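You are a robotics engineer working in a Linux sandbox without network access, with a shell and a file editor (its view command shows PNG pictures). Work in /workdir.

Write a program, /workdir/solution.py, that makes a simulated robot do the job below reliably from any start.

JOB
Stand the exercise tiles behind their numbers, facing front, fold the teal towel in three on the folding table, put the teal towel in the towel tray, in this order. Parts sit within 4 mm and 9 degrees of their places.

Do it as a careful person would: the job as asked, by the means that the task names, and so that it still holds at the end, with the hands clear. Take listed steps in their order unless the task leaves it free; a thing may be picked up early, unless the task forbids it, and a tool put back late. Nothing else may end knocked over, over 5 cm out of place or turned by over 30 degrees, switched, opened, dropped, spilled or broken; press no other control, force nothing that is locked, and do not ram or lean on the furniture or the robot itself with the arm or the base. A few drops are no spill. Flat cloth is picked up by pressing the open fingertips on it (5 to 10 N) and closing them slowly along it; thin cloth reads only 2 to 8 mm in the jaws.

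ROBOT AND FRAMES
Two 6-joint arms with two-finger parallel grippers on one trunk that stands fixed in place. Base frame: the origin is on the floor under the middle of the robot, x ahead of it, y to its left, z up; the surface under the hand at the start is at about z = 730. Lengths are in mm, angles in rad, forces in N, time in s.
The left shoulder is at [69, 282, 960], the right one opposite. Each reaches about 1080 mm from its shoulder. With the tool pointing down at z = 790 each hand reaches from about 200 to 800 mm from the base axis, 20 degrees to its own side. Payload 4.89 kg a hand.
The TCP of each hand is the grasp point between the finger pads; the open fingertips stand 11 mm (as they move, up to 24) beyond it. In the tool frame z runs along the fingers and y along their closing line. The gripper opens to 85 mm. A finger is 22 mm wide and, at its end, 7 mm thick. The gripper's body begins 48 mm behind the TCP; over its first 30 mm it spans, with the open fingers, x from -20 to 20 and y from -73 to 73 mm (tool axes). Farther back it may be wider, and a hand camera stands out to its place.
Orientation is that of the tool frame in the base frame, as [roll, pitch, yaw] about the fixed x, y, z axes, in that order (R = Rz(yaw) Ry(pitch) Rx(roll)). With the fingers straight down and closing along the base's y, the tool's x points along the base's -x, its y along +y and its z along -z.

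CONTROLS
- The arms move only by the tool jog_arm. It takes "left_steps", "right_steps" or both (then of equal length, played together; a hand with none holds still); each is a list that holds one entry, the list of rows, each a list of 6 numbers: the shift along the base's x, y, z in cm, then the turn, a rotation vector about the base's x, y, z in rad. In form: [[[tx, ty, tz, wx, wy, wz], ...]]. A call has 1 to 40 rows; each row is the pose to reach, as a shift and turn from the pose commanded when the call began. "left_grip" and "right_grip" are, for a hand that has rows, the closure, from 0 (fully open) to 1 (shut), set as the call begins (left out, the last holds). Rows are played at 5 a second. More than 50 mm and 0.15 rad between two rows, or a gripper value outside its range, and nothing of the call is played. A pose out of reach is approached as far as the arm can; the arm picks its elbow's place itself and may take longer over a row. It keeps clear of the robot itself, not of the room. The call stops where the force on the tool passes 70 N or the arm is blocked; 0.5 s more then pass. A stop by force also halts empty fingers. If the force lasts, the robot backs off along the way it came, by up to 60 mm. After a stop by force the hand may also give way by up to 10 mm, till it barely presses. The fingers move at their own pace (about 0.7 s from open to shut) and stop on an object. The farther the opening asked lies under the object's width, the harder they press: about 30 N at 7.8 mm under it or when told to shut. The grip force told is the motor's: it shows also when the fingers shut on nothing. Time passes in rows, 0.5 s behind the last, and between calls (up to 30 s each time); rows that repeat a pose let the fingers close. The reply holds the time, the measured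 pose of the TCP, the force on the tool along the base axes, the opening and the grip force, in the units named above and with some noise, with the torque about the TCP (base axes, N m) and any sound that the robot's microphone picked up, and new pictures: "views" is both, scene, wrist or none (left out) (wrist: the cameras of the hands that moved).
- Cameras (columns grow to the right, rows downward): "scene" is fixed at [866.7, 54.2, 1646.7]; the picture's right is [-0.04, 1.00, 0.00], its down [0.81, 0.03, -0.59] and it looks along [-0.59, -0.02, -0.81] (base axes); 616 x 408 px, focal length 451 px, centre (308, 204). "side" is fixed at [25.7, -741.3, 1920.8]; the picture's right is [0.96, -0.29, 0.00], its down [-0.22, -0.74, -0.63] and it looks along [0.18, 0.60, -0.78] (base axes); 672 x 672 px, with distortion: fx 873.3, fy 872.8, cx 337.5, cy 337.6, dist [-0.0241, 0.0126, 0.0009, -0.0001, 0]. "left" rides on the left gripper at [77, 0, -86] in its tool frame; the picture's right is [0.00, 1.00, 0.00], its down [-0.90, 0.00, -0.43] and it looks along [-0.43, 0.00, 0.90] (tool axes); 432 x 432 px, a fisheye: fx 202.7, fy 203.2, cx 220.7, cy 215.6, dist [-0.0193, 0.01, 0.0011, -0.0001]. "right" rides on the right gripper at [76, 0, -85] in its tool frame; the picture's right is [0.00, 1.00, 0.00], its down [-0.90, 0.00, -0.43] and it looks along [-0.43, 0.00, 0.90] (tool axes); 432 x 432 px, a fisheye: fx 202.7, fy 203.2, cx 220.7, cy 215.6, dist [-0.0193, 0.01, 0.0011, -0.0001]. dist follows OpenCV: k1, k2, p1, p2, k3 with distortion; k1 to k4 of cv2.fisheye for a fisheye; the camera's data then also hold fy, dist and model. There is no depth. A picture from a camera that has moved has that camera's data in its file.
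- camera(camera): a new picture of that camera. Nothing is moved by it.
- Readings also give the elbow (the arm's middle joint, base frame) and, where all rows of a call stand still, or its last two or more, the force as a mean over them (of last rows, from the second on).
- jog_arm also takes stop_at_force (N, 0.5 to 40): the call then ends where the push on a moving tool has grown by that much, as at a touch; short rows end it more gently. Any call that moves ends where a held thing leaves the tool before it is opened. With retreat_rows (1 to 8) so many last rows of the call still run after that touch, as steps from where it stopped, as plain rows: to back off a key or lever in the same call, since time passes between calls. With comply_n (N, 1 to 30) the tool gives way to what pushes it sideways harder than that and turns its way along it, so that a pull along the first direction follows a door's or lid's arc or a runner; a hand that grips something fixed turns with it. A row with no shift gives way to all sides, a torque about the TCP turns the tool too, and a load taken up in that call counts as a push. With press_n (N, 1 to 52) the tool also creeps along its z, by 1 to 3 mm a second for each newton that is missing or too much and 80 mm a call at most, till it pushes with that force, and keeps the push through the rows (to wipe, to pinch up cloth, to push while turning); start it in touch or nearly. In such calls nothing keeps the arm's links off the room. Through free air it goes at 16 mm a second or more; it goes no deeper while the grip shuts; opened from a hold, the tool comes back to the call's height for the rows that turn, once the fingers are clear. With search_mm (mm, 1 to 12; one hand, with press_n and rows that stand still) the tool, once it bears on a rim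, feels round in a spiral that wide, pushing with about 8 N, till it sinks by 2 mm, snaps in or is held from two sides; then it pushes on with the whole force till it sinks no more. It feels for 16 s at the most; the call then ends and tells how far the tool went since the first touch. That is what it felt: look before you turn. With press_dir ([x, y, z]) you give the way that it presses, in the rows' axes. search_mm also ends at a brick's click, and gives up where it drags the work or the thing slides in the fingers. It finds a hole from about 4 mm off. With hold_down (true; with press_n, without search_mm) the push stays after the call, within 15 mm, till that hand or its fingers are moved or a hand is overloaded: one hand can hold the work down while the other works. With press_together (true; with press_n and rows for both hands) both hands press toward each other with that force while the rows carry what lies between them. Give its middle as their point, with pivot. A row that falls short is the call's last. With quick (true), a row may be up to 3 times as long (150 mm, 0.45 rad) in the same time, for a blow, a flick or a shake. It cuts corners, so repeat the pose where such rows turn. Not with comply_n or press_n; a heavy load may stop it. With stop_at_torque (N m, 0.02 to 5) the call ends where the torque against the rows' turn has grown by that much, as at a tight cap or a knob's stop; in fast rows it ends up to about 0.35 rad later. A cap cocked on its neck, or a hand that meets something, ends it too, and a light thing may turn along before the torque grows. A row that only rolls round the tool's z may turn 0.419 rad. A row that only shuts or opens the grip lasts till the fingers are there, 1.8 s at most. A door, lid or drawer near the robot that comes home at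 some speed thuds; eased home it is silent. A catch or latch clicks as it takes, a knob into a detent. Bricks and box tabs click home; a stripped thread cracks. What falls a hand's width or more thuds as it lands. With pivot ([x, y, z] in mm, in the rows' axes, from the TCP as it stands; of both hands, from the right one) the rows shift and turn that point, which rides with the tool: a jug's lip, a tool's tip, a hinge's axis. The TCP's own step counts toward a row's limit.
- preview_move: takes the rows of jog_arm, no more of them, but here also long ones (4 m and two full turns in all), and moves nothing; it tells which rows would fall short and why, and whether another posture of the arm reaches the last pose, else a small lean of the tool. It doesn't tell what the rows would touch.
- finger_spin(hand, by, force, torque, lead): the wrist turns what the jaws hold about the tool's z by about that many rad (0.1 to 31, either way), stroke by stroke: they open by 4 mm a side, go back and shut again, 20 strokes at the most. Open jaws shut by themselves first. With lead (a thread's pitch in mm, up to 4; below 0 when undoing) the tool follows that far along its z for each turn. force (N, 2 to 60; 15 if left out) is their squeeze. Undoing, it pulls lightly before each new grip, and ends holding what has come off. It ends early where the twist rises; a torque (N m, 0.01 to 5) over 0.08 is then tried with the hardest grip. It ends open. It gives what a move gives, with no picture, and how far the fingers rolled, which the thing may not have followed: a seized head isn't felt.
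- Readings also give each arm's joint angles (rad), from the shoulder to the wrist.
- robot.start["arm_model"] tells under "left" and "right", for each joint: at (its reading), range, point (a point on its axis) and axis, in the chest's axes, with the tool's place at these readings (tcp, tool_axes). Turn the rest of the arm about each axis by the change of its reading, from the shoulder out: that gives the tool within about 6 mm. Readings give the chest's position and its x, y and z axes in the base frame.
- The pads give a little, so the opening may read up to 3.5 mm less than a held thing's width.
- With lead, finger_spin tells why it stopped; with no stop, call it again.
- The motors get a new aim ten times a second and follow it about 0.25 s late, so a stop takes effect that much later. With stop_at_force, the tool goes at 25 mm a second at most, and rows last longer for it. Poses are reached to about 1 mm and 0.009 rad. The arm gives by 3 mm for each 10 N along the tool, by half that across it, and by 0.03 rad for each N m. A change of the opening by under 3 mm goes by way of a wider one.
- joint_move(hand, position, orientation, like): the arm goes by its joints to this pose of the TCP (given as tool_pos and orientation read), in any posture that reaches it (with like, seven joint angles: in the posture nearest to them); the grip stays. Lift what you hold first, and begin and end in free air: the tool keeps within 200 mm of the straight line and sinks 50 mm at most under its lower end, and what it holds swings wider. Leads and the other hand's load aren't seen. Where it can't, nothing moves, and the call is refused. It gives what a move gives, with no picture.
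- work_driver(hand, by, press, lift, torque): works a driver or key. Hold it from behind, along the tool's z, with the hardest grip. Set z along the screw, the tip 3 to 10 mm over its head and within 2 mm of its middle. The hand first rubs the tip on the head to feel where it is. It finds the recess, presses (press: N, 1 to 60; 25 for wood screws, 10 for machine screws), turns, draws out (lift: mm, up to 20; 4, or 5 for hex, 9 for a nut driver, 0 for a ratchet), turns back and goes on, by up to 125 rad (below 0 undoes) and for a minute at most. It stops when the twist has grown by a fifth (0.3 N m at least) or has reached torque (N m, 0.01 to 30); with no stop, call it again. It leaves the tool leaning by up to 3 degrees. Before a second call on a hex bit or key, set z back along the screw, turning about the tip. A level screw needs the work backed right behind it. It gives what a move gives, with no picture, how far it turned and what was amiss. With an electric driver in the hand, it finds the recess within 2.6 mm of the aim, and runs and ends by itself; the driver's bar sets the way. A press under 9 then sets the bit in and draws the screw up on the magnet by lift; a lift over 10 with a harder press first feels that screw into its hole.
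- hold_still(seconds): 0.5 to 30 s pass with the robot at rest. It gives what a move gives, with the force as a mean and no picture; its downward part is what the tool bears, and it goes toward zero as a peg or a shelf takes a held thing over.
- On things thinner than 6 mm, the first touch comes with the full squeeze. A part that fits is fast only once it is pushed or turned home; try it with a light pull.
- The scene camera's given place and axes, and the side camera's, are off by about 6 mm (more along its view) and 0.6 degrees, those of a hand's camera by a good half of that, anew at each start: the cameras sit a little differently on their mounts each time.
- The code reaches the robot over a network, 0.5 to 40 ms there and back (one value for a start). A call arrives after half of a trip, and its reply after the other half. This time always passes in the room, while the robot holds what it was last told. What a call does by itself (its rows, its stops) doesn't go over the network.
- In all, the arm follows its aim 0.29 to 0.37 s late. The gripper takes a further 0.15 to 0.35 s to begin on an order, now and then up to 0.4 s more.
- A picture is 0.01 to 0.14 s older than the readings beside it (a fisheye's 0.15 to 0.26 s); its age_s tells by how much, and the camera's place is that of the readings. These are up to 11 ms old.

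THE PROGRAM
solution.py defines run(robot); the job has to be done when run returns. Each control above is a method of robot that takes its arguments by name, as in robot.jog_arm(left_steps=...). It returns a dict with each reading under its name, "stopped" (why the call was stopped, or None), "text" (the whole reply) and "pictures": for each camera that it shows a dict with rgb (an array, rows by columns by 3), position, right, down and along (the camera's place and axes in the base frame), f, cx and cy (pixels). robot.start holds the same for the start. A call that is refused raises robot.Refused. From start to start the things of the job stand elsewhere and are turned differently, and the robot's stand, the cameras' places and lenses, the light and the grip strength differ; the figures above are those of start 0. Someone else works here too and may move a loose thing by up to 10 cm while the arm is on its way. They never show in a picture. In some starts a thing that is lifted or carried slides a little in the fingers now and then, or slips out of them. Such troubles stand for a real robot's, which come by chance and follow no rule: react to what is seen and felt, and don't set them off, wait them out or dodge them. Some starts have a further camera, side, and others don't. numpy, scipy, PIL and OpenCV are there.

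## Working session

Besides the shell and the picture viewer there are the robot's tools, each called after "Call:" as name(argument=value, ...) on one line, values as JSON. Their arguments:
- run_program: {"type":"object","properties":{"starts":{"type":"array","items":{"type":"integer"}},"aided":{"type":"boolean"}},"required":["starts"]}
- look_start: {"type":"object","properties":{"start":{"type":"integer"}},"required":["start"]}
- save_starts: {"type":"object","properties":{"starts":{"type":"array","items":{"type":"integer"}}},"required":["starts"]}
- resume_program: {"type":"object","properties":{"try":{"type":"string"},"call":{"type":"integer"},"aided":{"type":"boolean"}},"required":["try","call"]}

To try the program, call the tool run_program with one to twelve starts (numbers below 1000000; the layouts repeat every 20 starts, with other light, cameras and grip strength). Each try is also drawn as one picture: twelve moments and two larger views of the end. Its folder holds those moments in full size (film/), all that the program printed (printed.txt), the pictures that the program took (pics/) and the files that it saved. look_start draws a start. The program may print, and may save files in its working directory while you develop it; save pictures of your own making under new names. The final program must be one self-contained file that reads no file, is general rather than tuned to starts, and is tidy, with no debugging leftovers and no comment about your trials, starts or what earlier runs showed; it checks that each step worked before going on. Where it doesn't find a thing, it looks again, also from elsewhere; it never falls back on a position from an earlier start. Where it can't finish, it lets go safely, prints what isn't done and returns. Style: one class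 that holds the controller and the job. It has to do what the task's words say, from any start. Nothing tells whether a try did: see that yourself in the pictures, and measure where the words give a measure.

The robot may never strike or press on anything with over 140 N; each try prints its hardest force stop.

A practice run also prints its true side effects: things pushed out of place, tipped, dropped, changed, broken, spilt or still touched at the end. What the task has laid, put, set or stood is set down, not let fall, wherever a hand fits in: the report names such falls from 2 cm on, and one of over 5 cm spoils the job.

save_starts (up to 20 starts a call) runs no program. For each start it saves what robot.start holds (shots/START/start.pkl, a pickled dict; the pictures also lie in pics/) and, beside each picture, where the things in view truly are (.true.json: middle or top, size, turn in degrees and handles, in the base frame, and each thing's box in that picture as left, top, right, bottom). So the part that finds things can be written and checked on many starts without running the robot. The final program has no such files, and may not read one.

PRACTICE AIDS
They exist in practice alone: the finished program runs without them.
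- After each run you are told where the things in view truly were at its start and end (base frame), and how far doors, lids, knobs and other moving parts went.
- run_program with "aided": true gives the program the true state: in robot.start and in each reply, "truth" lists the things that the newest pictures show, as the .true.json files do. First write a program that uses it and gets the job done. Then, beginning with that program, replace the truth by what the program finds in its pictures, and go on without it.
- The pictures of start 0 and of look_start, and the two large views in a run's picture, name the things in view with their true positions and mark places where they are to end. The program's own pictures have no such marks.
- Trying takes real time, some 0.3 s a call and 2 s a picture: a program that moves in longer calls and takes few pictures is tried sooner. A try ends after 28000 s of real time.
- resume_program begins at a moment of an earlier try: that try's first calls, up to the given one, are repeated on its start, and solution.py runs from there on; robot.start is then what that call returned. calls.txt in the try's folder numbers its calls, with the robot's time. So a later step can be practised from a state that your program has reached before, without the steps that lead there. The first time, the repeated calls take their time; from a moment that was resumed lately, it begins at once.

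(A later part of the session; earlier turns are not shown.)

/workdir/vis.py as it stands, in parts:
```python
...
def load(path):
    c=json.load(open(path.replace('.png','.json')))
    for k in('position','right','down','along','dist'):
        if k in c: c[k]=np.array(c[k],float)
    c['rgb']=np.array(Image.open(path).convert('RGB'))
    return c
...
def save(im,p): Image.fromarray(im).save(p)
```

View /workdir/pics/m.png

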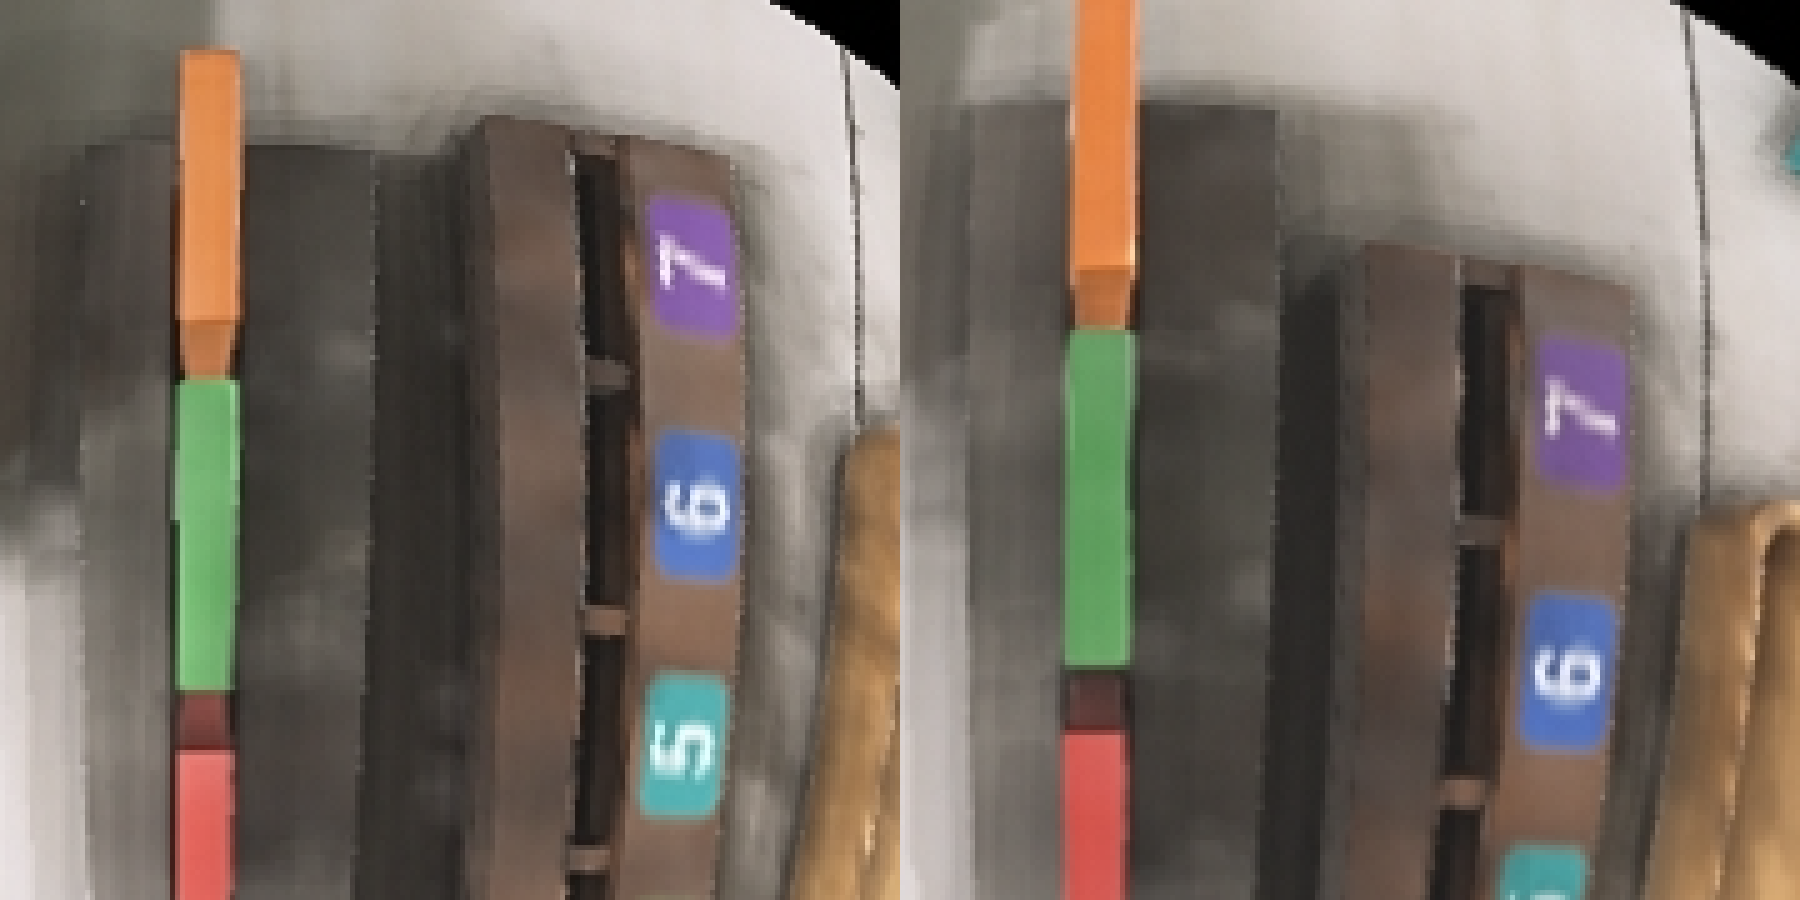

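```bash
mkdir -p /workdir/src; cd /workdir; cat > src/00_head.py <<'E'
"""Stand the exercise tiles behind their numbers, fold the towel in three, put it in its tray.

Lengths are in mm and forces in N, in the robot's base frame.
"""
import itertools

import cv2
import numpy as np
from scipy.ndimage import map_coordinates
from scipy.optimize import least_squares
from scipy.spatial.transform import Rotation

HANDS = ("left", "right")
UP = np.array([0.0, 0.0, 1.0])
TABLE_Z = 730.0

# Gripper, in its tool frame.
CAMERA_AT = np.array([77.0, 0.0, -86.0])
FULL_OPENING = 85.0
TIP = 24.0

# Tiles and stand. Their frames: x along the row from 1 to 7, y to the back, z up.
HUES = (3, 27, 50, 121, 182, 221, 268)
TILE = np.array([45.0, 8.0, 74.0])
PITCH = 53.0
STAND_TOP = TABLE_Z + 26.0
SLOT_DEPTH = 16.0
LABEL = np.array([31.0, 20.6])
LABEL_AHEAD = 19.0
TILE_Z = STAND_TOP - SLOT_DEPTH + TILE[2] / 2


class Job:
    """The robot's controller and the job that it does."""

    class Failed(Exception):
        """A step cannot be finished."""

E
cat > src/20_see.py <<'E'
    # ------------------------------------------------------------------ pictures

    def develop(self, name, picture):
        """A picture with its colour cast taken out, as hue and chroma, and its camera."""
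        rgb = picture["rgb"].astype(np.float32)
        high, low = rgb.max(-1), rgb.min(-1)
        grey = rgb[(high > 110) & (high < 250) & (high - low < 0.2 * high)]
        if len(grey) > 500:
            rgb /= np.median(grey / grey.mean(-1, keepdims=True), axis=0)
        hue, saturation, value = cv2.split(cv2.cvtColor(rgb / 255, cv2.COLOR_RGB2HSV))
        axes = np.stack([picture["right"], picture["down"], picture["along"]], axis=1)
        return dict(picture, name=name, hue=hue, saturation=saturation, value=value,
                    chroma=saturation * value, axes=Rotation.from_matrix(axes).as_matrix())

    def camera_pose(self, view, mount=None):
        mount = self.mounts[view["name"]] if mount is None else mount
        return (view["position"] + view["axes"] @ mount[:3],
                view["axes"] @ Rotation.from_rotvec(mount[3:]).as_matrix())

    @staticmethod
    def fisheye(view, angle):
        return angle * np.polyval(np.r_[view["dist"][::-1], 1.0], angle * angle)

    def project(self, view, points, mount=None):
        """The pixels at which a hand's camera sees these points."""
        origin, axes = self.camera_pose(view, mount)
        local = (np.asarray(points, float) - origin) @ axes
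        across = np.linalg.norm(local[..., :2], axis=-1) + 1e-9
        scale = self.fisheye(view, np.arctan2(across, local[..., 2])) / across
        return local[..., :2] * scale[..., None] * [view["f"], view["fy"]] + [view["cx"], view["cy"]]

    def rays(self, view, pixels):
        """The camera's place, and the directions in which it sees these pixels."""
        origin, axes = self.camera_pose(view)
        flat = (np.asarray(pixels, float) - [view["cx"], view["cy"]]) / [view["f"], view["fy"]]
        radius = np.linalg.norm(flat, axis=-1, keepdims=True) + 1e-9
        angles = np.linspace(0, 1.6, 400)
        angle = np.interp(radius, self.fisheye(view, angles), angles)
        return origin, np.concatenate([flat / radius * np.sin(angle), np.cos(angle)], -1) @ axes.T

    def on_level(self, view, pixels, z):
        """The points at height z that these pixels show."""
        origin, rays = self.rays(view, pixels)
        return origin + rays * (z - origin[2]) / np.minimum(rays[..., 2:], -0.05)

    @staticmethod
    def sample(image, pixels):
        return map_coordinates(image, [pixels[..., 1], pixels[..., 0]], order=1)

    @staticmethod
    def paint(view, hue, width=13.0):
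        """How strongly each pixel is painted in this hue."""
        if (hue, width) not in view:
            off = (view["hue"] - hue + 180) % 360 - 180
            view[hue, width] = view["chroma"] * np.exp(-(off / width) ** 4)
        return view[hue, width]

    def colour(self, view, number):
        """How strongly each pixel has the colour of this tile (0 for tile 1)."""
        return self.paint(view, HUES[number], 13.0 if number < 3 else 22.0)

    def patches(self, view, number, z):
        """Middle, area and outline at height z of each patch in a tile's colour."""
        strong = view["saturation"] > (0.5 if number < 3 else 0.28)
        mask = (self.colour(view, number) > (0.25 if number < 3 else 0.12)) & strong
        mask = cv2.morphologyEx(mask.astype(np.uint8), cv2.MORPH_CLOSE, np.ones((3, 3)))
        found = []
        for contour in cv2.findContours(mask, cv2.RETR_EXTERNAL, cv2.CHAIN_APPROX_NONE)[0]:
            if len(contour) < 10:
                continue
            outline = self.on_level(view, cv2.convexHull(contour)[:, 0], z)
            moments = cv2.moments(outline[:, :2].astype(np.float32))
            if moments["m00"] > 60:
                middle = np.array([moments["m10"], moments["m01"], z * moments["m00"]]) / moments["m00"]
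                found.append((middle, moments["m00"], outline))
        return found

    def edges(self, view, image, points, outward, reach):
        """Where paint ends near these points of an outline: which points, pixels, normals."""
        pixels = self.project(view, points)
        tangent = self.project(view, points + np.cross(outward, points - self.camera_pose(view)[0]) * 1e-3) - pixels
        normal = tangent[:, ::-1] * [1, -1] / (np.linalg.norm(tangent, axis=1, keepdims=True) + 1e-9)
        normal *= np.sign(np.sum(normal * (self.project(view, points + outward) - pixels), 1))[:, None]
        steps = np.arange(-reach - 2, reach + 2.01, 0.25)
        profile = self.sample(image, pixels[:, None] + normal[:, None] * steps[:, None])
        inner, outer = profile[:, :-12], profile[:, 12:]
        fall = (inner - outer) * (1 - 0.3 * np.abs(steps[6:-6]) / reach) * (outer < 0.6 * inner)
        rows, best = np.arange(len(points)), fall.argmax(1)
        inner, outer = inner[rows, best], outer[rows, best]
        window = profile[rows[:, None], best[:, None] + np.arange(13)]
        share = np.clip((window - outer[:, None]) / (inner - outer + 1e-6)[:, None], 0, 1)
        offset = steps[best] + 0.25 * (share.sum(1) - 0.5)
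        seen = (fall[rows, best] > 0.07) & (np.abs(offset) < reach)
        seen &= np.linalg.norm(pixels - [view["cx"], view["cy"]], axis=1) < 0.47 * image.shape[0]
        return seen, (pixels + normal * offset[:, None])[seen], normal[seen]

    @staticmethod
    def shifted(pose, change):
        """A pose (place, axes) after a shift and a turn in its own frame."""
        return pose[0] + pose[1] @ change[:3], pose[1] @ Rotation.from_rotvec(change[3:6]).as_matrix()

    def fit(self, views, outline, pose, slack, calibrate=None, reaches=(6, 3, 2)):
        """Fit a thing's pose, and a camera's seat if one is named, to the colour edges in views.

        outline(eye) gives, for an eye in the thing's frame, (tile number, points, outward
        directions); slack says how far each of the six numbers of the pose may be off.
        Returns the pose and the share of the outline that lies on an edge.
        """
        scale = np.r_[slack, 1.0, 3.0, 3.0, 3.0, 0.008, 0.008, 0.008]
        x = np.zeros(13 if calibrate else 7)
        if calibrate:
            x[7:] = self.mounts[calibrate] / scale[7:]
        for reach in reaches:
            place, axes = self.shifted(pose, x[:6] * scale[:6])
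            matches, total = [], 0
            for view in views:
                for number, points, outward in outline((self.camera_pose(view)[0] - place) @ axes):
                    seen, pixels, normal = self.edges(view, self.colour(view, number),
                                                      place + points @ axes.T, outward @ axes.T, reach)
                    matches.append((view, points[seen], pixels, normal))
                    total += len(points)
            matches = [(view, *(np.concatenate([m[i] for m in matches if m[0] is view]) for i in (1, 2, 3)))
                       for view in views if any(m[0] is view for m in matches)]
            if not matches:
                return pose, 0.0

            def misses(x):
                place, axes = self.shifted(pose, x[:6] * scale[:6])
                return np.concatenate([
                    np.sum((self.project(view, place + points @ axes.T,
                                         x[7:] * scale[7:] if view["name"] == calibrate else None)
                            - pixels) * normal, 1) + 0.3 * x[6]
                    for view, points, pixels, normal in matches])

            def cost(x):
                miss = misses(x)
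                return np.r_[2 * miss / (1 + (miss * 2 / reach) ** 2) ** 0.25, x]

            x = least_squares(cost, x, max_nfev=12).x
            if calibrate:
                self.mounts[calibrate] = x[7:] * scale[7:]
        self.rms = np.sqrt(np.mean(np.minimum(misses(x) ** 2, 1))), x[6] * 0.3  # DEBUG
        return self.shifted(pose, x[:6] * scale[:6]), np.sum(np.abs(misses(x)) < 1.0) / total

    # ------------------------------------------------------------------ stand and tiles in pictures

    @staticmethod
    def level_axes(along):
        """Upright axes whose x runs in this direction on the table."""
        x = np.array([along[0], along[1], 0.0]) / np.hypot(along[0], along[1])
        return np.stack([x, np.cross(UP, x), UP], axis=1)

    @staticmethod
    def label_outline(numbers):
        """The labels' edges in the stand's frame, whose origin is the mouth of the middle slot."""
        rim = [((side * LABEL[0] / 2, y, 0), (side, 0, 0)) for side in (-1, 1) for y in (-6, -2, 2, 6)]
        rim += [((x, side * LABEL[1] / 2, 0), (0, side, 0)) for side in (-1, 1) for x in (-11, -8.5, 8.5, 11)]
        points, outward = np.array(rim, float).transpose(1, 0, 2)
        return lambda eye: [(n, points + [(n - 3) * PITCH, -LABEL_AHEAD, 0], outward) for n in numbers]

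    def spot_stand(self, view):
        """The stand's rough pose from the row of coloured labels, or None."""
        area = LABEL.prod()
        spots = [(n, middle) for n in range(7) for middle, size, _ in self.patches(view, n, STAND_TOP)
                 if 0.35 * area < size < 1.5 * area]
        best = []
        for (a, at_a), (b, at_b) in itertools.combinations(spots, 2):
            if a != b and abs(np.linalg.norm(at_b - at_a) / (b - a) / PITCH - 1) < 0.1:
                row = [(n, at) for n, at in spots
                       if np.linalg.norm(at - at_a - (at_b - at_a) * (n - a) / (b - a)) < 7]
                best = max(best, row, key=len)
        if len(best) < 4:
            return None
        along, middle = np.polyfit([n - 3 for n, _ in best], [at for _, at in best], 1)
        axes = self.level_axes(along)
        return middle + axes[:, 1] * LABEL_AHEAD, axes

E
cat > build.sh <<'E'
#!/bin/bash
# build.sh [extra file]: development build; build.sh final: without the debugging lines
cd /workdir
if [ "$1" = final ]; then cat src/*.py | grep -v '# DEBUG$' > solution.py
else cat src/*.py $1 > solution.py; fi
python3 -m py_compile solution.py
E
chmod +x build.sh; cat > off.py <<'E'
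import glob,json,re,numpy as np,cv2,time
from vis import load,save
exec(''.join(open(f).read() for f in sorted(glob.glob('/workdir/src/*.py'))))
def job():
    j=Job.__new__(Job); j.mounts={h:np.zeros(6) for h in HANDS}; j.log=print; return j
def views(j,run,cam,skip0=True):
    fs=sorted(glob.glob(f'{run}/pics/*_{cam}.png'))[1 if skip0 else 0:]
    return [j.develop(cam,load(f)) for f in fs]
def things(s):
    out={}
    for f in glob.glob(f'/workdir/shots/{s%20}/pics/*.true.json'):
        for t in json.load(open(f))['things']: out.setdefault(t['name'],{})[tuple(t.get('centre',t.get('top')))]=t
    return {k:list(v.values()) for k,v in out.items()}
np.set_printoptions(precision=2,suppress=True,linewidth=200)
E
cat > t2.py <<'E'
from off import *
for s in(1,4,7,10,13,16):
    j=job(); V=views(j,f'runs/008_start{s}','left'); st=things(s)['exercise stand'][0]
    rough=[j.spot_stand(v) for v in V]
    t=time.time()
    pose,q=j.fit(V[1:5],j.label_outline(range(7)),(rough[1][0],rough[1][1]),[10,10,3,.001,.001,.05],calibrate='left',reaches=(8,4,2,2))
    e=(pose[0]-st['centre'])@pose[1]
    print(s,[r is not None for r in rough],'off',e,'yaw',round(np.degrees(np.arctan2(pose[1][1,0],pose[1][0,0]))-st['yaw'],2),'q',round(q,2),np.array(j.rms),j.mounts['left']*[1,1,1,57,57,57],round(time.time()-t,2))
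    print('   ',*[(j.fit([v],j.label_outline(range(7)),pose,[10,10,.01,.001,.001,.05])[0][0]-pose[0])[:2] for v in V])
E
python3 t2.py
```

```text
1 [True, True, True, True, True, True, True, False] off [ 0.76  2.8  12.52] yaw 0.11 q 0.98 [ 0.43 -0.26] [ 2.38  2.91 -0.35  0.33 -0.43  0.35] 0.2
    [-0.22 -1.03] [-0.    0.03] [0. 0.] [-0.02 -0.06] [-0.   -0.03] [0.56 0.44] [-0.56  0.42] [0.3  0.46]
4 [True, True, True, True, True, True, False, False] off [-0.11  2.09 13.76] yaw -0.04 q 0.98 [ 0.45 -0.21] [ 0.54  0.15  3.16 -0.23 -0.05 -0.18] 0.17
    [-0.29 -0.67] [-0.03  0.14] [-0.01 -0.06] [-0.05 -0.13] [ 0.04 -0.03] [0.35 0.11] [-0.15 -0.04] [-0.17  0.01]
7 [True, True, True, True, True, True, False, False] off [ 0.13  2.32 12.65] yaw 0.08 q 0.96 [ 0.46 -0.27] [ -0.12  -0.02 -11.6    0.04   0.09   0.14] 0.17
    [-1.1  -1.96] [-0.08  0.1 ] [-0.01 -0.06] [ 0.04 -0.07] [ 0.03 -0.01] [0.42 0.23] [-0.51  0.32] [-0.5   0.25]
10 [True, True, True, True, True, True, False, False] off [ 0.12  1.91 12.87] yaw 0.02 q 0.88 [ 0.61 -0.08] [ 1.44 -0.1  -2.58  0.19 -0.18  0.33] 0.17
    [-0.93 -1.75] [-0.    0.09] [-0.03  0.  ] [ 0.01 -0.14] [ 0.01 -0.05] [-0.16  0.47] [-1.21  0.81] [-2.04  1.28]
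13 [True, True, True, True, True, True, True, True] off [ 0.48  2.24 14.14] yaw -0.48 q 0.97 [ 0.42 -0.28] [ 0.78  0.76  6.24  0.05 -0.48  0.6 ] 0.19
    [ 0.59 -1.13] [-0.04 -0.06] [ 0.03 -0.01] [-0.05  0.05] [0.01 0.04] [0.96 0.39] [-0.45  0.55] [0.03 0.73]
16 [True, True, True, True, True, True, False, False] off [ 0.53  2.9  11.51] yaw 0.19 q 0.94 [ 0.51 -0.19] [ 1.2   0.39 -0.91 -0.54 -0.06 -0.12] 0.23
    [-0.24 -1.55] [0.04 0.05] [-0.03  0.  ] [-0.03 -0.02] [ 0.   -0.06] [-0.22 -0.1 ] [-0.53 -0.15] [ 0.28 -0.06]
```

```bash
cd /workdir; cat > t2.py <<'E'
from off import *
for s in(1,4,7,10,13,16):
    j=job(); V=views(j,f'runs/008_start{s}','left'); st=things(s)['exercise stand'][0]
    rough=j.spot_stand(V[1])
    pose,q=j.fit(V[1:5],j.label_outline(range(7)),rough,[10,10,.5,.001,.001,.05],calibrate='left',reaches=(8,4,2,2))
    e=(pose[0]-st['centre'])@pose[1]
    print(s,e)
    for v in V[:6]:
        res={}
        for n,p,o in j.label_outline(range(7))(None):
            seen,pix,nor=j.edges(v,j.colour(v,n),pose[0]+p@pose[1].T,o@pose[1].T,2)
            L=(j.on_level(v,pix,pose[0][2])-pose[0])@pose[1]-p[seen]
            for a,b in zip(L,o[seen]): res.setdefault(tuple(b[:2].astype(int).tolist()),[]).append(a@b)
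        if s in(1,10): print('   ',{k:(round(float(np.median(r)),2),round(float(np.std(r)),2)) for k,r in sorted(res.items())})
    if s==10:
        ims=[]
        for v in V[1:5]:
            g=np.stack(np.meshgrid(np.arange(-200,200,.25),np.arange(30,-45,-.25),[0.]),-1)[:,:,0]
            uv=j.project(v,pose[0]+g@pose[1].T).astype(np.float32)
            im=cv2.remap(v['rgb'],uv[...,0],uv[...,1],cv2.INTER_CUBIC)
            for n in range(7):
                c=np.array([(200+(n-3)*53)*4,120]); cv2.rectangle(im,tuple(map(int,c-[90,16]+[0,-7])),tuple(map(int,c+[90,16]+[0,-7])),(255,255,255))
            ims.append(im)
        save(np.vstack(ims),'pics/m.png')
E
python3 t2.py
```

```text
1 [ 0.76  2.79 12.77]
    {(-1, 0): (-1.91, 1.17), (0, -1): (-0.67, 0.69), (0, 1): (-0.67, 0.78), (1, 0): (-0.09, 0.72)}
    {(-1, 0): (-0.1, 0.58), (0, -1): (-0.65, 0.44), (0, 1): (-0.38, 0.35), (1, 0): (-0.38, 0.49)}
    {(-1, 0): (-0.15, 0.6), (0, -1): (-0.54, 0.39), (0, 1): (-0.66, 0.5), (1, 0): (-0.71, 0.67)}
    {(-1, 0): (-0.34, 0.79), (0, -1): (-0.56, 0.49), (0, 1): (-0.53, 0.48), (1, 0): (-0.46, 0.51)}
    {(-1, 0): (-0.16, 0.75), (0, -1): (-0.48, 0.44), (0, 1): (-0.6, 0.5), (1, 0): (-0.31, 0.45)}
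    {(-1, 0): (0.08, 0.77), (0, -1): (-1.23, 0.63), (0, 1): (-0.31, 0.41), (1, 0): (-0.95, 0.62)}
4 [-0.1   2.1  13.33]
7 [ 0.13  2.31 12.86]
10 [ 0.12  1.9  12.94]
    {(-1, 0): (-2.67, 1.87), (0, -1): (0.34, 1.21), (0, 1): (-1.6, 1.29), (1, 0): (0.57, 0.8)}
    {(-1, 0): (0.08, 1.12), (0, -1): (-0.5, 0.73), (0, 1): (-0.23, 0.66), (1, 0): (-0.44, 0.84)}
    {(-1, 0): (-0.15, 0.92), (0, -1): (-0.34, 0.57), (0, 1): (-0.56, 0.6), (1, 0): (-0.61, 0.75)}
    {(-1, 0): (-0.31, 1.14), (0, -1): (-0.47, 0.79), (0, 1): (-0.41, 0.81), (1, 0): (-0.28, 0.68)}
    {(-1, 0): (-0.12, 1.1), (0, -1): (-0.44, 0.73), (0, 1): (-0.46, 0.8), (1, 0): (-0.2, 0.81)}
    {(-1, 0): (0.48, 0.46), (0, -1): (0.14, 0.49), (0, 1): (-0.05, 0.52), (1, 0): (-0.1, 0.64)}
13 [ 0.48  2.26 13.47]
16 [ 0.52  2.88 12.37]
```

View /workdir/pics/m.png

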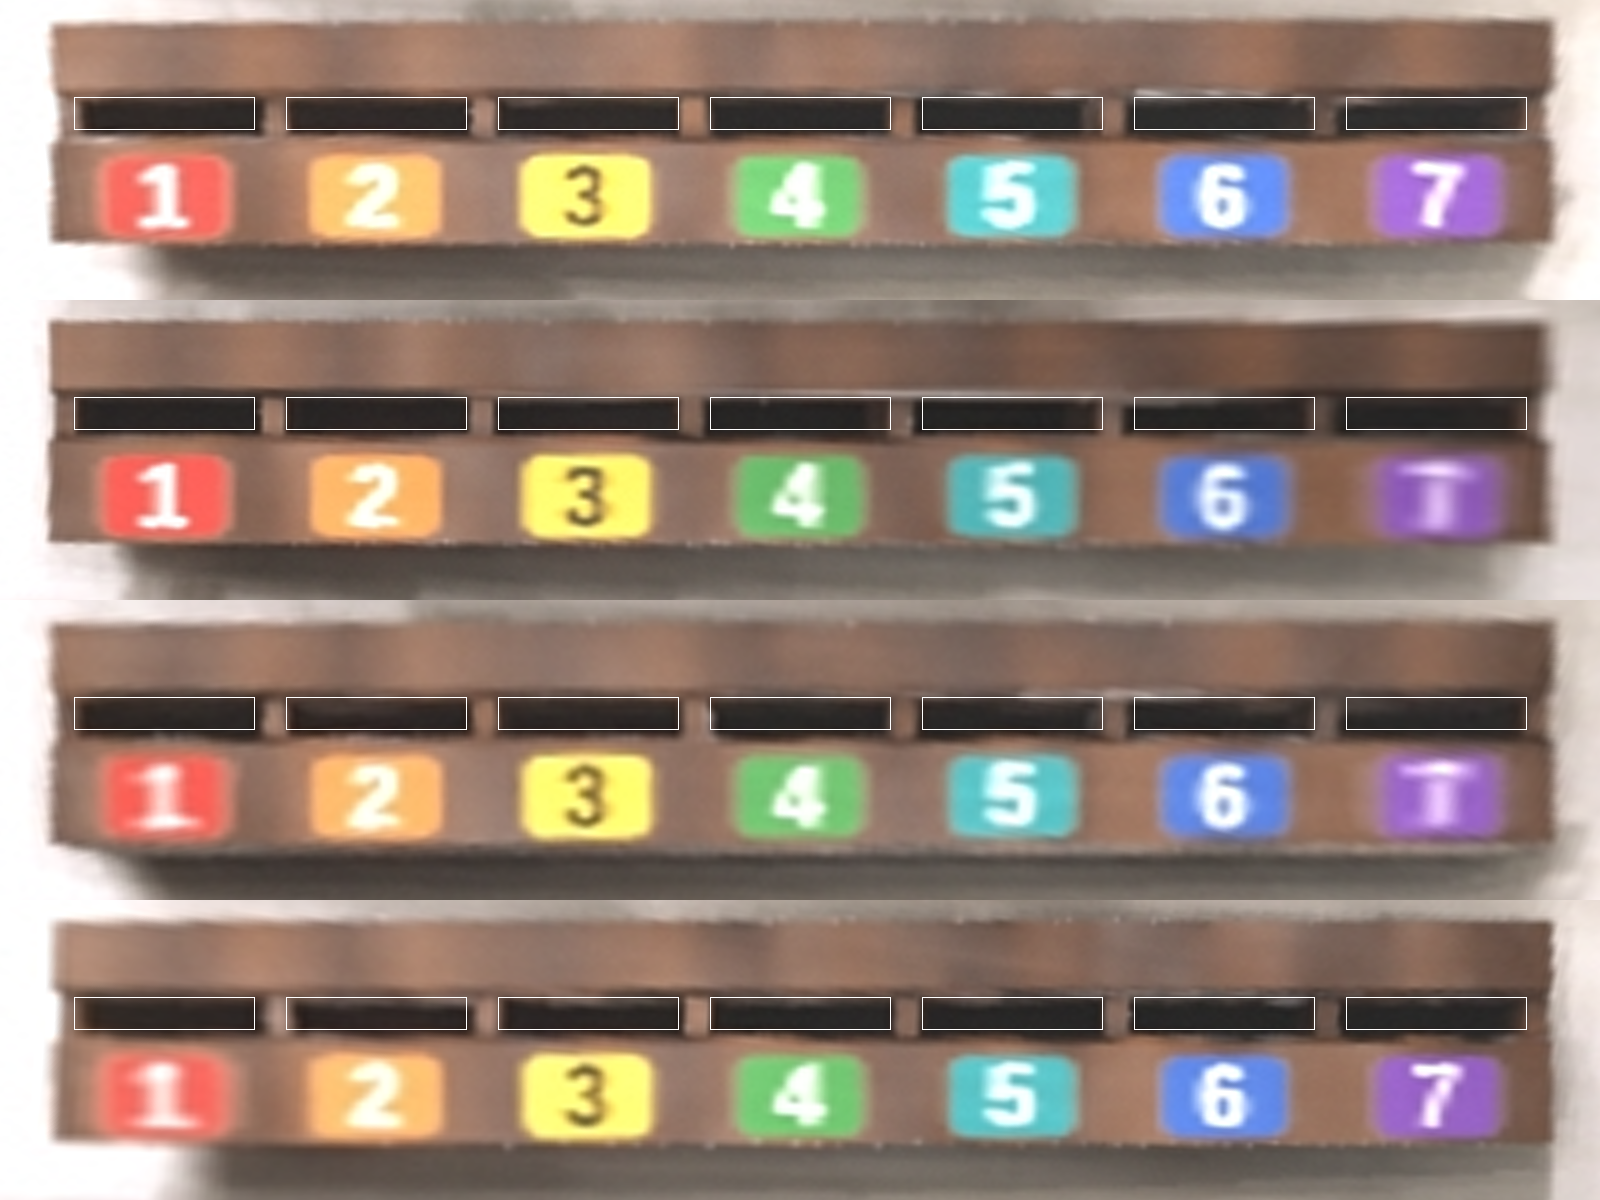

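```bash
cd /workdir; sed -i 's/^LABEL = .*/LABEL = np.array([31.0, 20.0])/; s/^LABEL_AHEAD = .*/LABEL_AHEAD = 20.3/' src/00_head.py
sed -i 's/scale = np.r_\[slack, 1.0, 3.0, 3.0, 3.0, 0.008, 0.008, 0.008\]/scale = np.r_[slack, 1.0, 4.0, 4.0, 4.0, 0.008, 0.008, 0.008]/' src/20_see.py
cat > src/10_move.py <<'E'
    class Slipped(Exception):
        """What a hand held has left it."""

    def __init__(self, robot):
        self.robot = robot
        self.state = robot.start
        self.mounts = {hand: np.zeros(6) for hand in HANDS}
        self.stand = None
        self.tiles = {}
        self.calls, self.file = 0, open("log.txt", "w")  # DEBUG

    def log(self, *what):  # DEBUG
        with np.printoptions(precision=2, suppress=True, linewidth=250):  # DEBUG
            print(f"[{self.calls} {self.state['time']}]", *what, file=self.file, flush=True)  # DEBUG
 # DEBUG
    # ------------------------------------------------------------------ arms

    def place(self, hand):
        return np.array(self.state[hand + "_tool_pos"], float)

    def axes(self, hand):
        return Rotation.from_euler("xyz", self.state[hand + "_orientation"]).as_matrix()

    def force(self, hand):
        return np.array(self.state.get(hand + "_mean force", self.state[hand + "_force"]), float)

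    def opening(self, hand):
        return self.state[hand + "_grip_width"]

    @staticmethod
    def unit(vector):
        vector = np.asarray(vector, float)
        return vector / np.linalg.norm(vector)

    @staticmethod
    def turn(axis, degrees):
        return Rotation.from_rotvec(np.asarray(axis, float) * np.radians(degrees)).as_matrix()

    @classmethod
    def down(cls, camera_side):
        """Tool axes with the fingers straight down and the camera on this side."""
        x = cls.unit([camera_side[0], camera_side[1], 0.0])
        return np.stack([x, np.cross(-UP, x), -UP], axis=1)

    @staticmethod
    def rows(poses, base):
        return [[np.r_[(place - base[0]) / 10, Rotation.from_matrix(axes @ base[1].T).as_rotvec()].tolist()
                 for place, axes in poses]]

    def jog(self, steps, opening=None, **options):
        """One call of jog_arm; the opening is one for all its hands, or one for each."""
        for hand, rows in steps.items():
            options[hand + "_steps"] = rows
            width = opening.get(hand) if isinstance(opening, dict) else opening
            if width is not None:
                options[hand + "_grip"] = float(np.clip(1 - width / FULL_OPENING, 0, 1))
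        self.state = self.robot.jog_arm(**options)
        self.calls += 1  # DEBUG
        self.log("  jog", *[f"{h[0]} {self.place(h)} F{self.force(h)} w{self.opening(h)} g{self.state[h + '_grasp_force']}" for h in steps], (self.state["stopped"] or "")[:150], *[l[:170] for l in self.state["text"].split("\n") if "reach" in l or not l.startswith(("left", "right", "chest", "time", "stopped in row"))])  # DEBUG
        return self.state["stopped"]

    def travel(self, paths, step=40.0, rest=2, exact=True, **options):
        """Take the hands together through their lists of (place, axes or None), step mm a row.

        Returns why the move was stopped, or None.
        """
        poses = {hand: [(self.place(hand), self.axes(hand))] for hand in paths}
        for goals in zip(*paths.values()):
            legs = {}
            for hand, (place, axes) in zip(paths, goals):
                start, held = poses[hand][-1]
                twist = Rotation.from_matrix((held if axes is None else axes) @ held.T).as_rotvec()
                legs[hand] = (start, held, np.asarray(place, float) - start, twist)
            count = int(np.ceil(max(max(np.linalg.norm(shift) / step, np.linalg.norm(twist) / 0.13, 1)
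                                    for _, _, shift, twist in legs.values())))
            for hand, (start, held, shift, twist) in legs.items():
                poses[hand] += [(start + shift * t, Rotation.from_rotvec(twist * t).as_matrix() @ held)
                                for t in np.arange(1, count + 1) / count]
        for hand in paths:
            poses[hand] += poses[hand][-1:] * rest
        for first in range(1, len(poses[hand]), 40):
            stopped = self.jog({hand: self.rows(poses[hand][first:first + 40], poses[hand][first - 1])
                                for hand in paths}, **options)
            if stopped:
                if "stop_at_force" in options and "as much as was asked" in stopped:
                    return stopped
                raise (self.Slipped if self.lost(stopped) else self.Failed)(stopped)
        for hand in paths:
            if exact and np.linalg.norm(self.place(hand) - poses[hand][-1][0]) > 10:
                raise self.Failed(f"the {hand} hand does not reach {poses[hand][-1][0].round()}")
        return None

    @staticmethod
    def lost(stopped):
        return "force" not in stopped and "blocked" not in stopped

    def move(self, hand, place, axes=None, **options):
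        return self.travel({hand: [(place, axes)]}, **options)

    def settle(self, hand, place, axes, within=0.6):
        """Move, and correct what the joints leave over."""
        self.move(hand, place, axes)
        for _ in range(4):
            if np.linalg.norm((self.place(hand) - place)[:2]) < within:
                break
            self.move(hand, place, axes, rest=1)

    def fly(self, hand, place, axes, clear, **options):
        """Go to a pose by way of a height at which the hand clears what stands on the table."""
        here, place = self.place(hand), np.asarray(place, float)
        path = [([*here[:2], clear], None)] if here[2] < clear - 3 else []
        if place[2] < clear - 3:
            path.append(([*place[:2], clear], axes))
        self.travel({hand: path + [(place, axes)]}, **options)

    def stay(self, hands, rows=3, **options):
        return self.jog({hand: [[[0.0] * 6] * rows] for hand in hands}, **options)

    def touch(self, hand, place, axes=None, force=4.0, step=5.0):
        """Go gently toward a place; True if the hand met something on the way."""
        return bool(self.move(hand, place, axes, step=step, rest=1, stop_at_force=force))

    def reaches(self, hand, poses):
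        """Whether the arm can follow these poses from where it is."""
        self.calls += 1  # DEBUG
        reply = self.robot.preview_move(**{hand + "_steps": self.rows(
            [(np.asarray(place, float), axes) for place, axes in poses], (self.place(hand), self.axes(hand)))})
        self.log("  preview", hand, poses[-1][0], reply["text"][:150])  # DEBUG
        return "fall short" not in reply["text"]

    def look(self, hand):
        self.calls += 1  # DEBUG
        reply = self.robot.camera(camera=hand)
        self.truth = reply.get("truth", [])  # DEBUG
        self.log("  look", hand, *[f"{t['name']} {t.get('own_corners', t['centre'])} {t.get('yaw', '')} {t.get('tilt', '')};" for t in self.truth if t["name"] in getattr(self, "watch", ())])  # DEBUG
        return self.develop(hand, reply["pictures"][hand])

    def look_from(self, hand, eye, axes, clear=TABLE_Z + 135):
        """A picture with the hand's camera at this place."""
        self.fly(hand, np.asarray(eye, float) - axes @ CAMERA_AT, axes, clear, rest=3, exact=False)
        return self.look(hand)

E
cat >> src/20_see.py <<'E'
    @staticmethod
    def tile_outline(number, sunk=0.0):
        """The edges of a tile that an eye sees against other things, down to where it is sunk."""
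        low, high = -TILE / 2 + UP * sunk, TILE / 2

        def outline(eye):
            points, outward = [], []
            for along in range(3):
                a, b = (along + 1) % 3, (along + 2) % 3
                for side_a, side_b in itertools.product((-1, 1), repeat=2):
                    edge, out = np.zeros(3), np.zeros(3)
                    edge[a], edge[b] = (high if side_a > 0 else low)[a], (high if side_b > 0 else low)[b]
                    shows = side_a * (eye[a] - edge[a]) > 0, side_b * (eye[b] - edge[b]) > 0
                    if shows[0] == shows[1] or (sunk and edge[2] < 0):
                        continue
                    out[a], out[b] = side_a, side_b
                    for t in np.linspace(low[along] + 2, high[along] - 2, (8, 4, 8)[along]):
                        edge[along] = t
                        sight = edge - eye
                        normal = np.cross(np.eye(3)[along], sight)
                        points.append(edge.copy())
                        outward.append(normal * np.sign(normal @ out) / np.linalg.norm(normal))
            return [(number, np.array(points), np.array(outward))]

        return outline

    def spot_tile(self, view, number):
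        """The pose of a tile that stands upright in a slot, or None."""
        label = self.stand[0] + self.stand[1] @ [(number - 3) * PITCH, -LABEL_AHEAD, 0]
        label_seen = self.on_level(view, self.project(view, label), TILE_Z + 15)
        best, score = None, 0.5
        for middle, area, outline in self.patches(view, number, TILE_Z + 15):
            if not 200 < area < 9000 or np.linalg.norm(middle - label_seen) < 8:
                continue
            guesses = [self.tiles[number][1]] if number in self.tiles else [self.stand[1]]
            _, (length, width), angle = cv2.minAreaRect(outline[:, :2].astype(np.float32))
            if max(length, width) > 2 * min(length, width):
                along = self.turn(UP, angle + (90 if width > length else 0))[:, 0]
                guesses.append(self.level_axes(along * np.sign(along @ guesses[0][:, 0])))
            for axes in guesses:
                pose, share = self.fit([view], self.tile_outline(number, SLOT_DEPTH),
                                       (middle - UP * 15, axes), [10, 10, 0.01, 0.001, 0.001, 0.15], reaches=(8, 4, 2))
                if share > score:
                    best, score = pose, share
        self.score = score  # DEBUG
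        return best

E
cat > t3.py <<'E'
from off import *
for s in(1,4,7,10,13,16):
    j=job(); V=views(j,f'runs/008_start{s}','left'); th=things(s)
    rough=j.spot_stand(V[1])
    j.stand,q=j.fit(V[0:5],j.label_outline(range(7)),rough,[10,10,.5,.001,.001,.05],calibrate='left',reaches=(8,4,2,2))
    T=sorted(th['exercise tile'],key=lambda t:t['centre'][1]); order=[1,3,0,5,6,4,2]
    j.tiles={}
    print(s,round(q,2))
    for v in (V[0],V[5],V[6]):
        t0=time.time(); out=[]
        for n,t in zip(order,T):
            p=j.spot_tile(v,n)
            out.append('--' if p is None else f"{(p[0]-t['centre'])[:2].round(1)}{np.degrees(np.arctan2(p[1][1,0],p[1][0,0]))-t['yaw']:.0f} q{j.score:.1f}")
        print('   ',*out,round(time.time()-t0,1))
E
python3 t3.py
```

```text
1 0.99
    [-1.1 -0.6]1 q0.9 [0.1 0.4]3 q1.0 [ 0.4 -0.5]2 q1.0 [-0.4  0.1]-0 q1.0 [-0.1 -0.3]0 q1.0 [ 0.4 -0.7]-0 q1.0 [-0.3  0.2]-1 q1.0 0.8
    [-1.  1.]0 q0.9 [-0.2  0.4]-0 q0.8 [-0.4  2.5]0 q0.8 [-0.7  7.2]1 q0.6 -- -- -- 1.1
    -- -- -- [-0.9  2. ]0 q0.8 [-0.1  0.2]-0 q1.0 [-0.4 -0.9]1 q0.9 [-0.4 -0.3]0 q0.7 0.4
4 0.99
    [-0.8 -2.1]4 q1.0 [ 0.2 -0.1]6 q0.8 [ 0.3 -0.9]2 q1.0 [ 0.1 -0.7]2 q1.0 [-1.1 -0.1]-0 q0.9 [-1.4 -0.6]-2 q0.8 [-0.9  0.4]1 q1.0 0.5
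    [-1.1  1.1]-1 q0.8 [-0.8  0.3]-0 q0.8 [-0.5 -1. ]0 q0.8 [-1.  13.1]-0 q0.6 [-0.9 20.1]2 q0.5 -- -- 0.6
    -- -- -- [-1.2  1.5]-0 q0.8 [-1.  -0.2]0 q1.0 [-0.5  1.4]-0 q0.7 [-1.3 -0.8]-0 q0.7 0.3
7 0.95
    [-0.1 -0.4]1 q1.0 [ 0.2 -0.1]-0 q0.9 [-1.1  0.1]0 q1.0 [-0.3  0.3]-0 q1.0 [0.4 0.5]-1 q0.9 [-1.  -0.3]-2 q1.0 [-1.1  1.8]-3 q1.0 0.5
    [-0.   0.5]-0 q0.9 [0.2 0.2]-1 q1.0 [-0.5 -0.9]-0 q0.8 [-0.3  9.8]-0 q0.6 -- -- -- 0.6
    -- -- -- [-0.1  1.4]-1 q0.9 [0. 0.]-1 q1.0 [-0.5 -0.9]-0 q0.7 -- 0.3
10 0.86
    [-0.8 -1.5]1 q1.0 [ 0.6 -0.6]3 q0.8 [-0.6 -1.2]2 q1.0 [-1.3  0.2]1 q1.0 [-1.7 -0.1]1 q0.9 [-1.3 -0.8]3 q1.0 [-1.9 -0.5]2 q1.0 0.7
    [-0.8  0.8]-0 q0.9 [-0.5  0.4]0 q1.0 [-0.9  3.3]1 q0.8 [ 0.2 12.1]0 q0.6 [-0.6 18.4]3 q0.5 -- -- 0.5
    -- -- -- [-0.6  1.4]0 q0.9 [-1.2  0.4]1 q1.0 [-0.7 -1. ]1 q0.8 -- 0.3
13 0.98
    [-1.3 -0.4]2 q1.0 [ 0.2 -0.7]1 q0.9 [-0.6 -0.9]0 q1.0 [0.2 0.8]0 q1.0 [-0.3  0.3]0 q0.9 [ 0.1 -1.9]-3 q0.8 [-1.  -0.7]-3 q0.8 0.5
    [-0.9  0. ]-0 q0.8 [-0.6 -0.2]-0 q1.0 [-0.4 -1.1]-0 q0.8 -- -- -- -- 0.6
    -- -- -- [-1.1  0.5]-0 q0.8 [-0.9 -0.6]-1 q1.0 [-0.8 -1.4]-0 q0.7 [-0.5  7.4]-0 q0.6 0.3
16 0.96
    [1.3 0.7]1 q1.0 [2.  0.1]2 q1.0 [0.4 0.9]1 q1.0 [-0.7  1.1]1 q1.0 [-0.3  0.7]1 q0.9 [-0.2 -0.1]0 q1.0 [-1.7 -0.3]-3 q1.0 0.5
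    [0.8 1.7]0 q0.9 [0.4 0.6]-0 q0.8 [0.4 3.7]1 q0.8 [ 0.5 13.5]-0 q0.6 -- -- -- 0.6
    -- -- -- [0.9 2.2]0 q0.8 [0.6 0.6]0 q1.0 [ 0.4 -1.1]0 q0.8 [ 0.2 -1.2]-0 q0.7 0.3
numpy/_core/fromnumeric.py:3860: RuntimeWarning: Mean of empty slice.
  return _methods._mean(a, axis=axis, dtype=dtype,
numpy/_core/_methods.py:144: RuntimeWarning: invalid value encountered in scalar divide
  ret = ret.dtype.type(ret / rcount)
```

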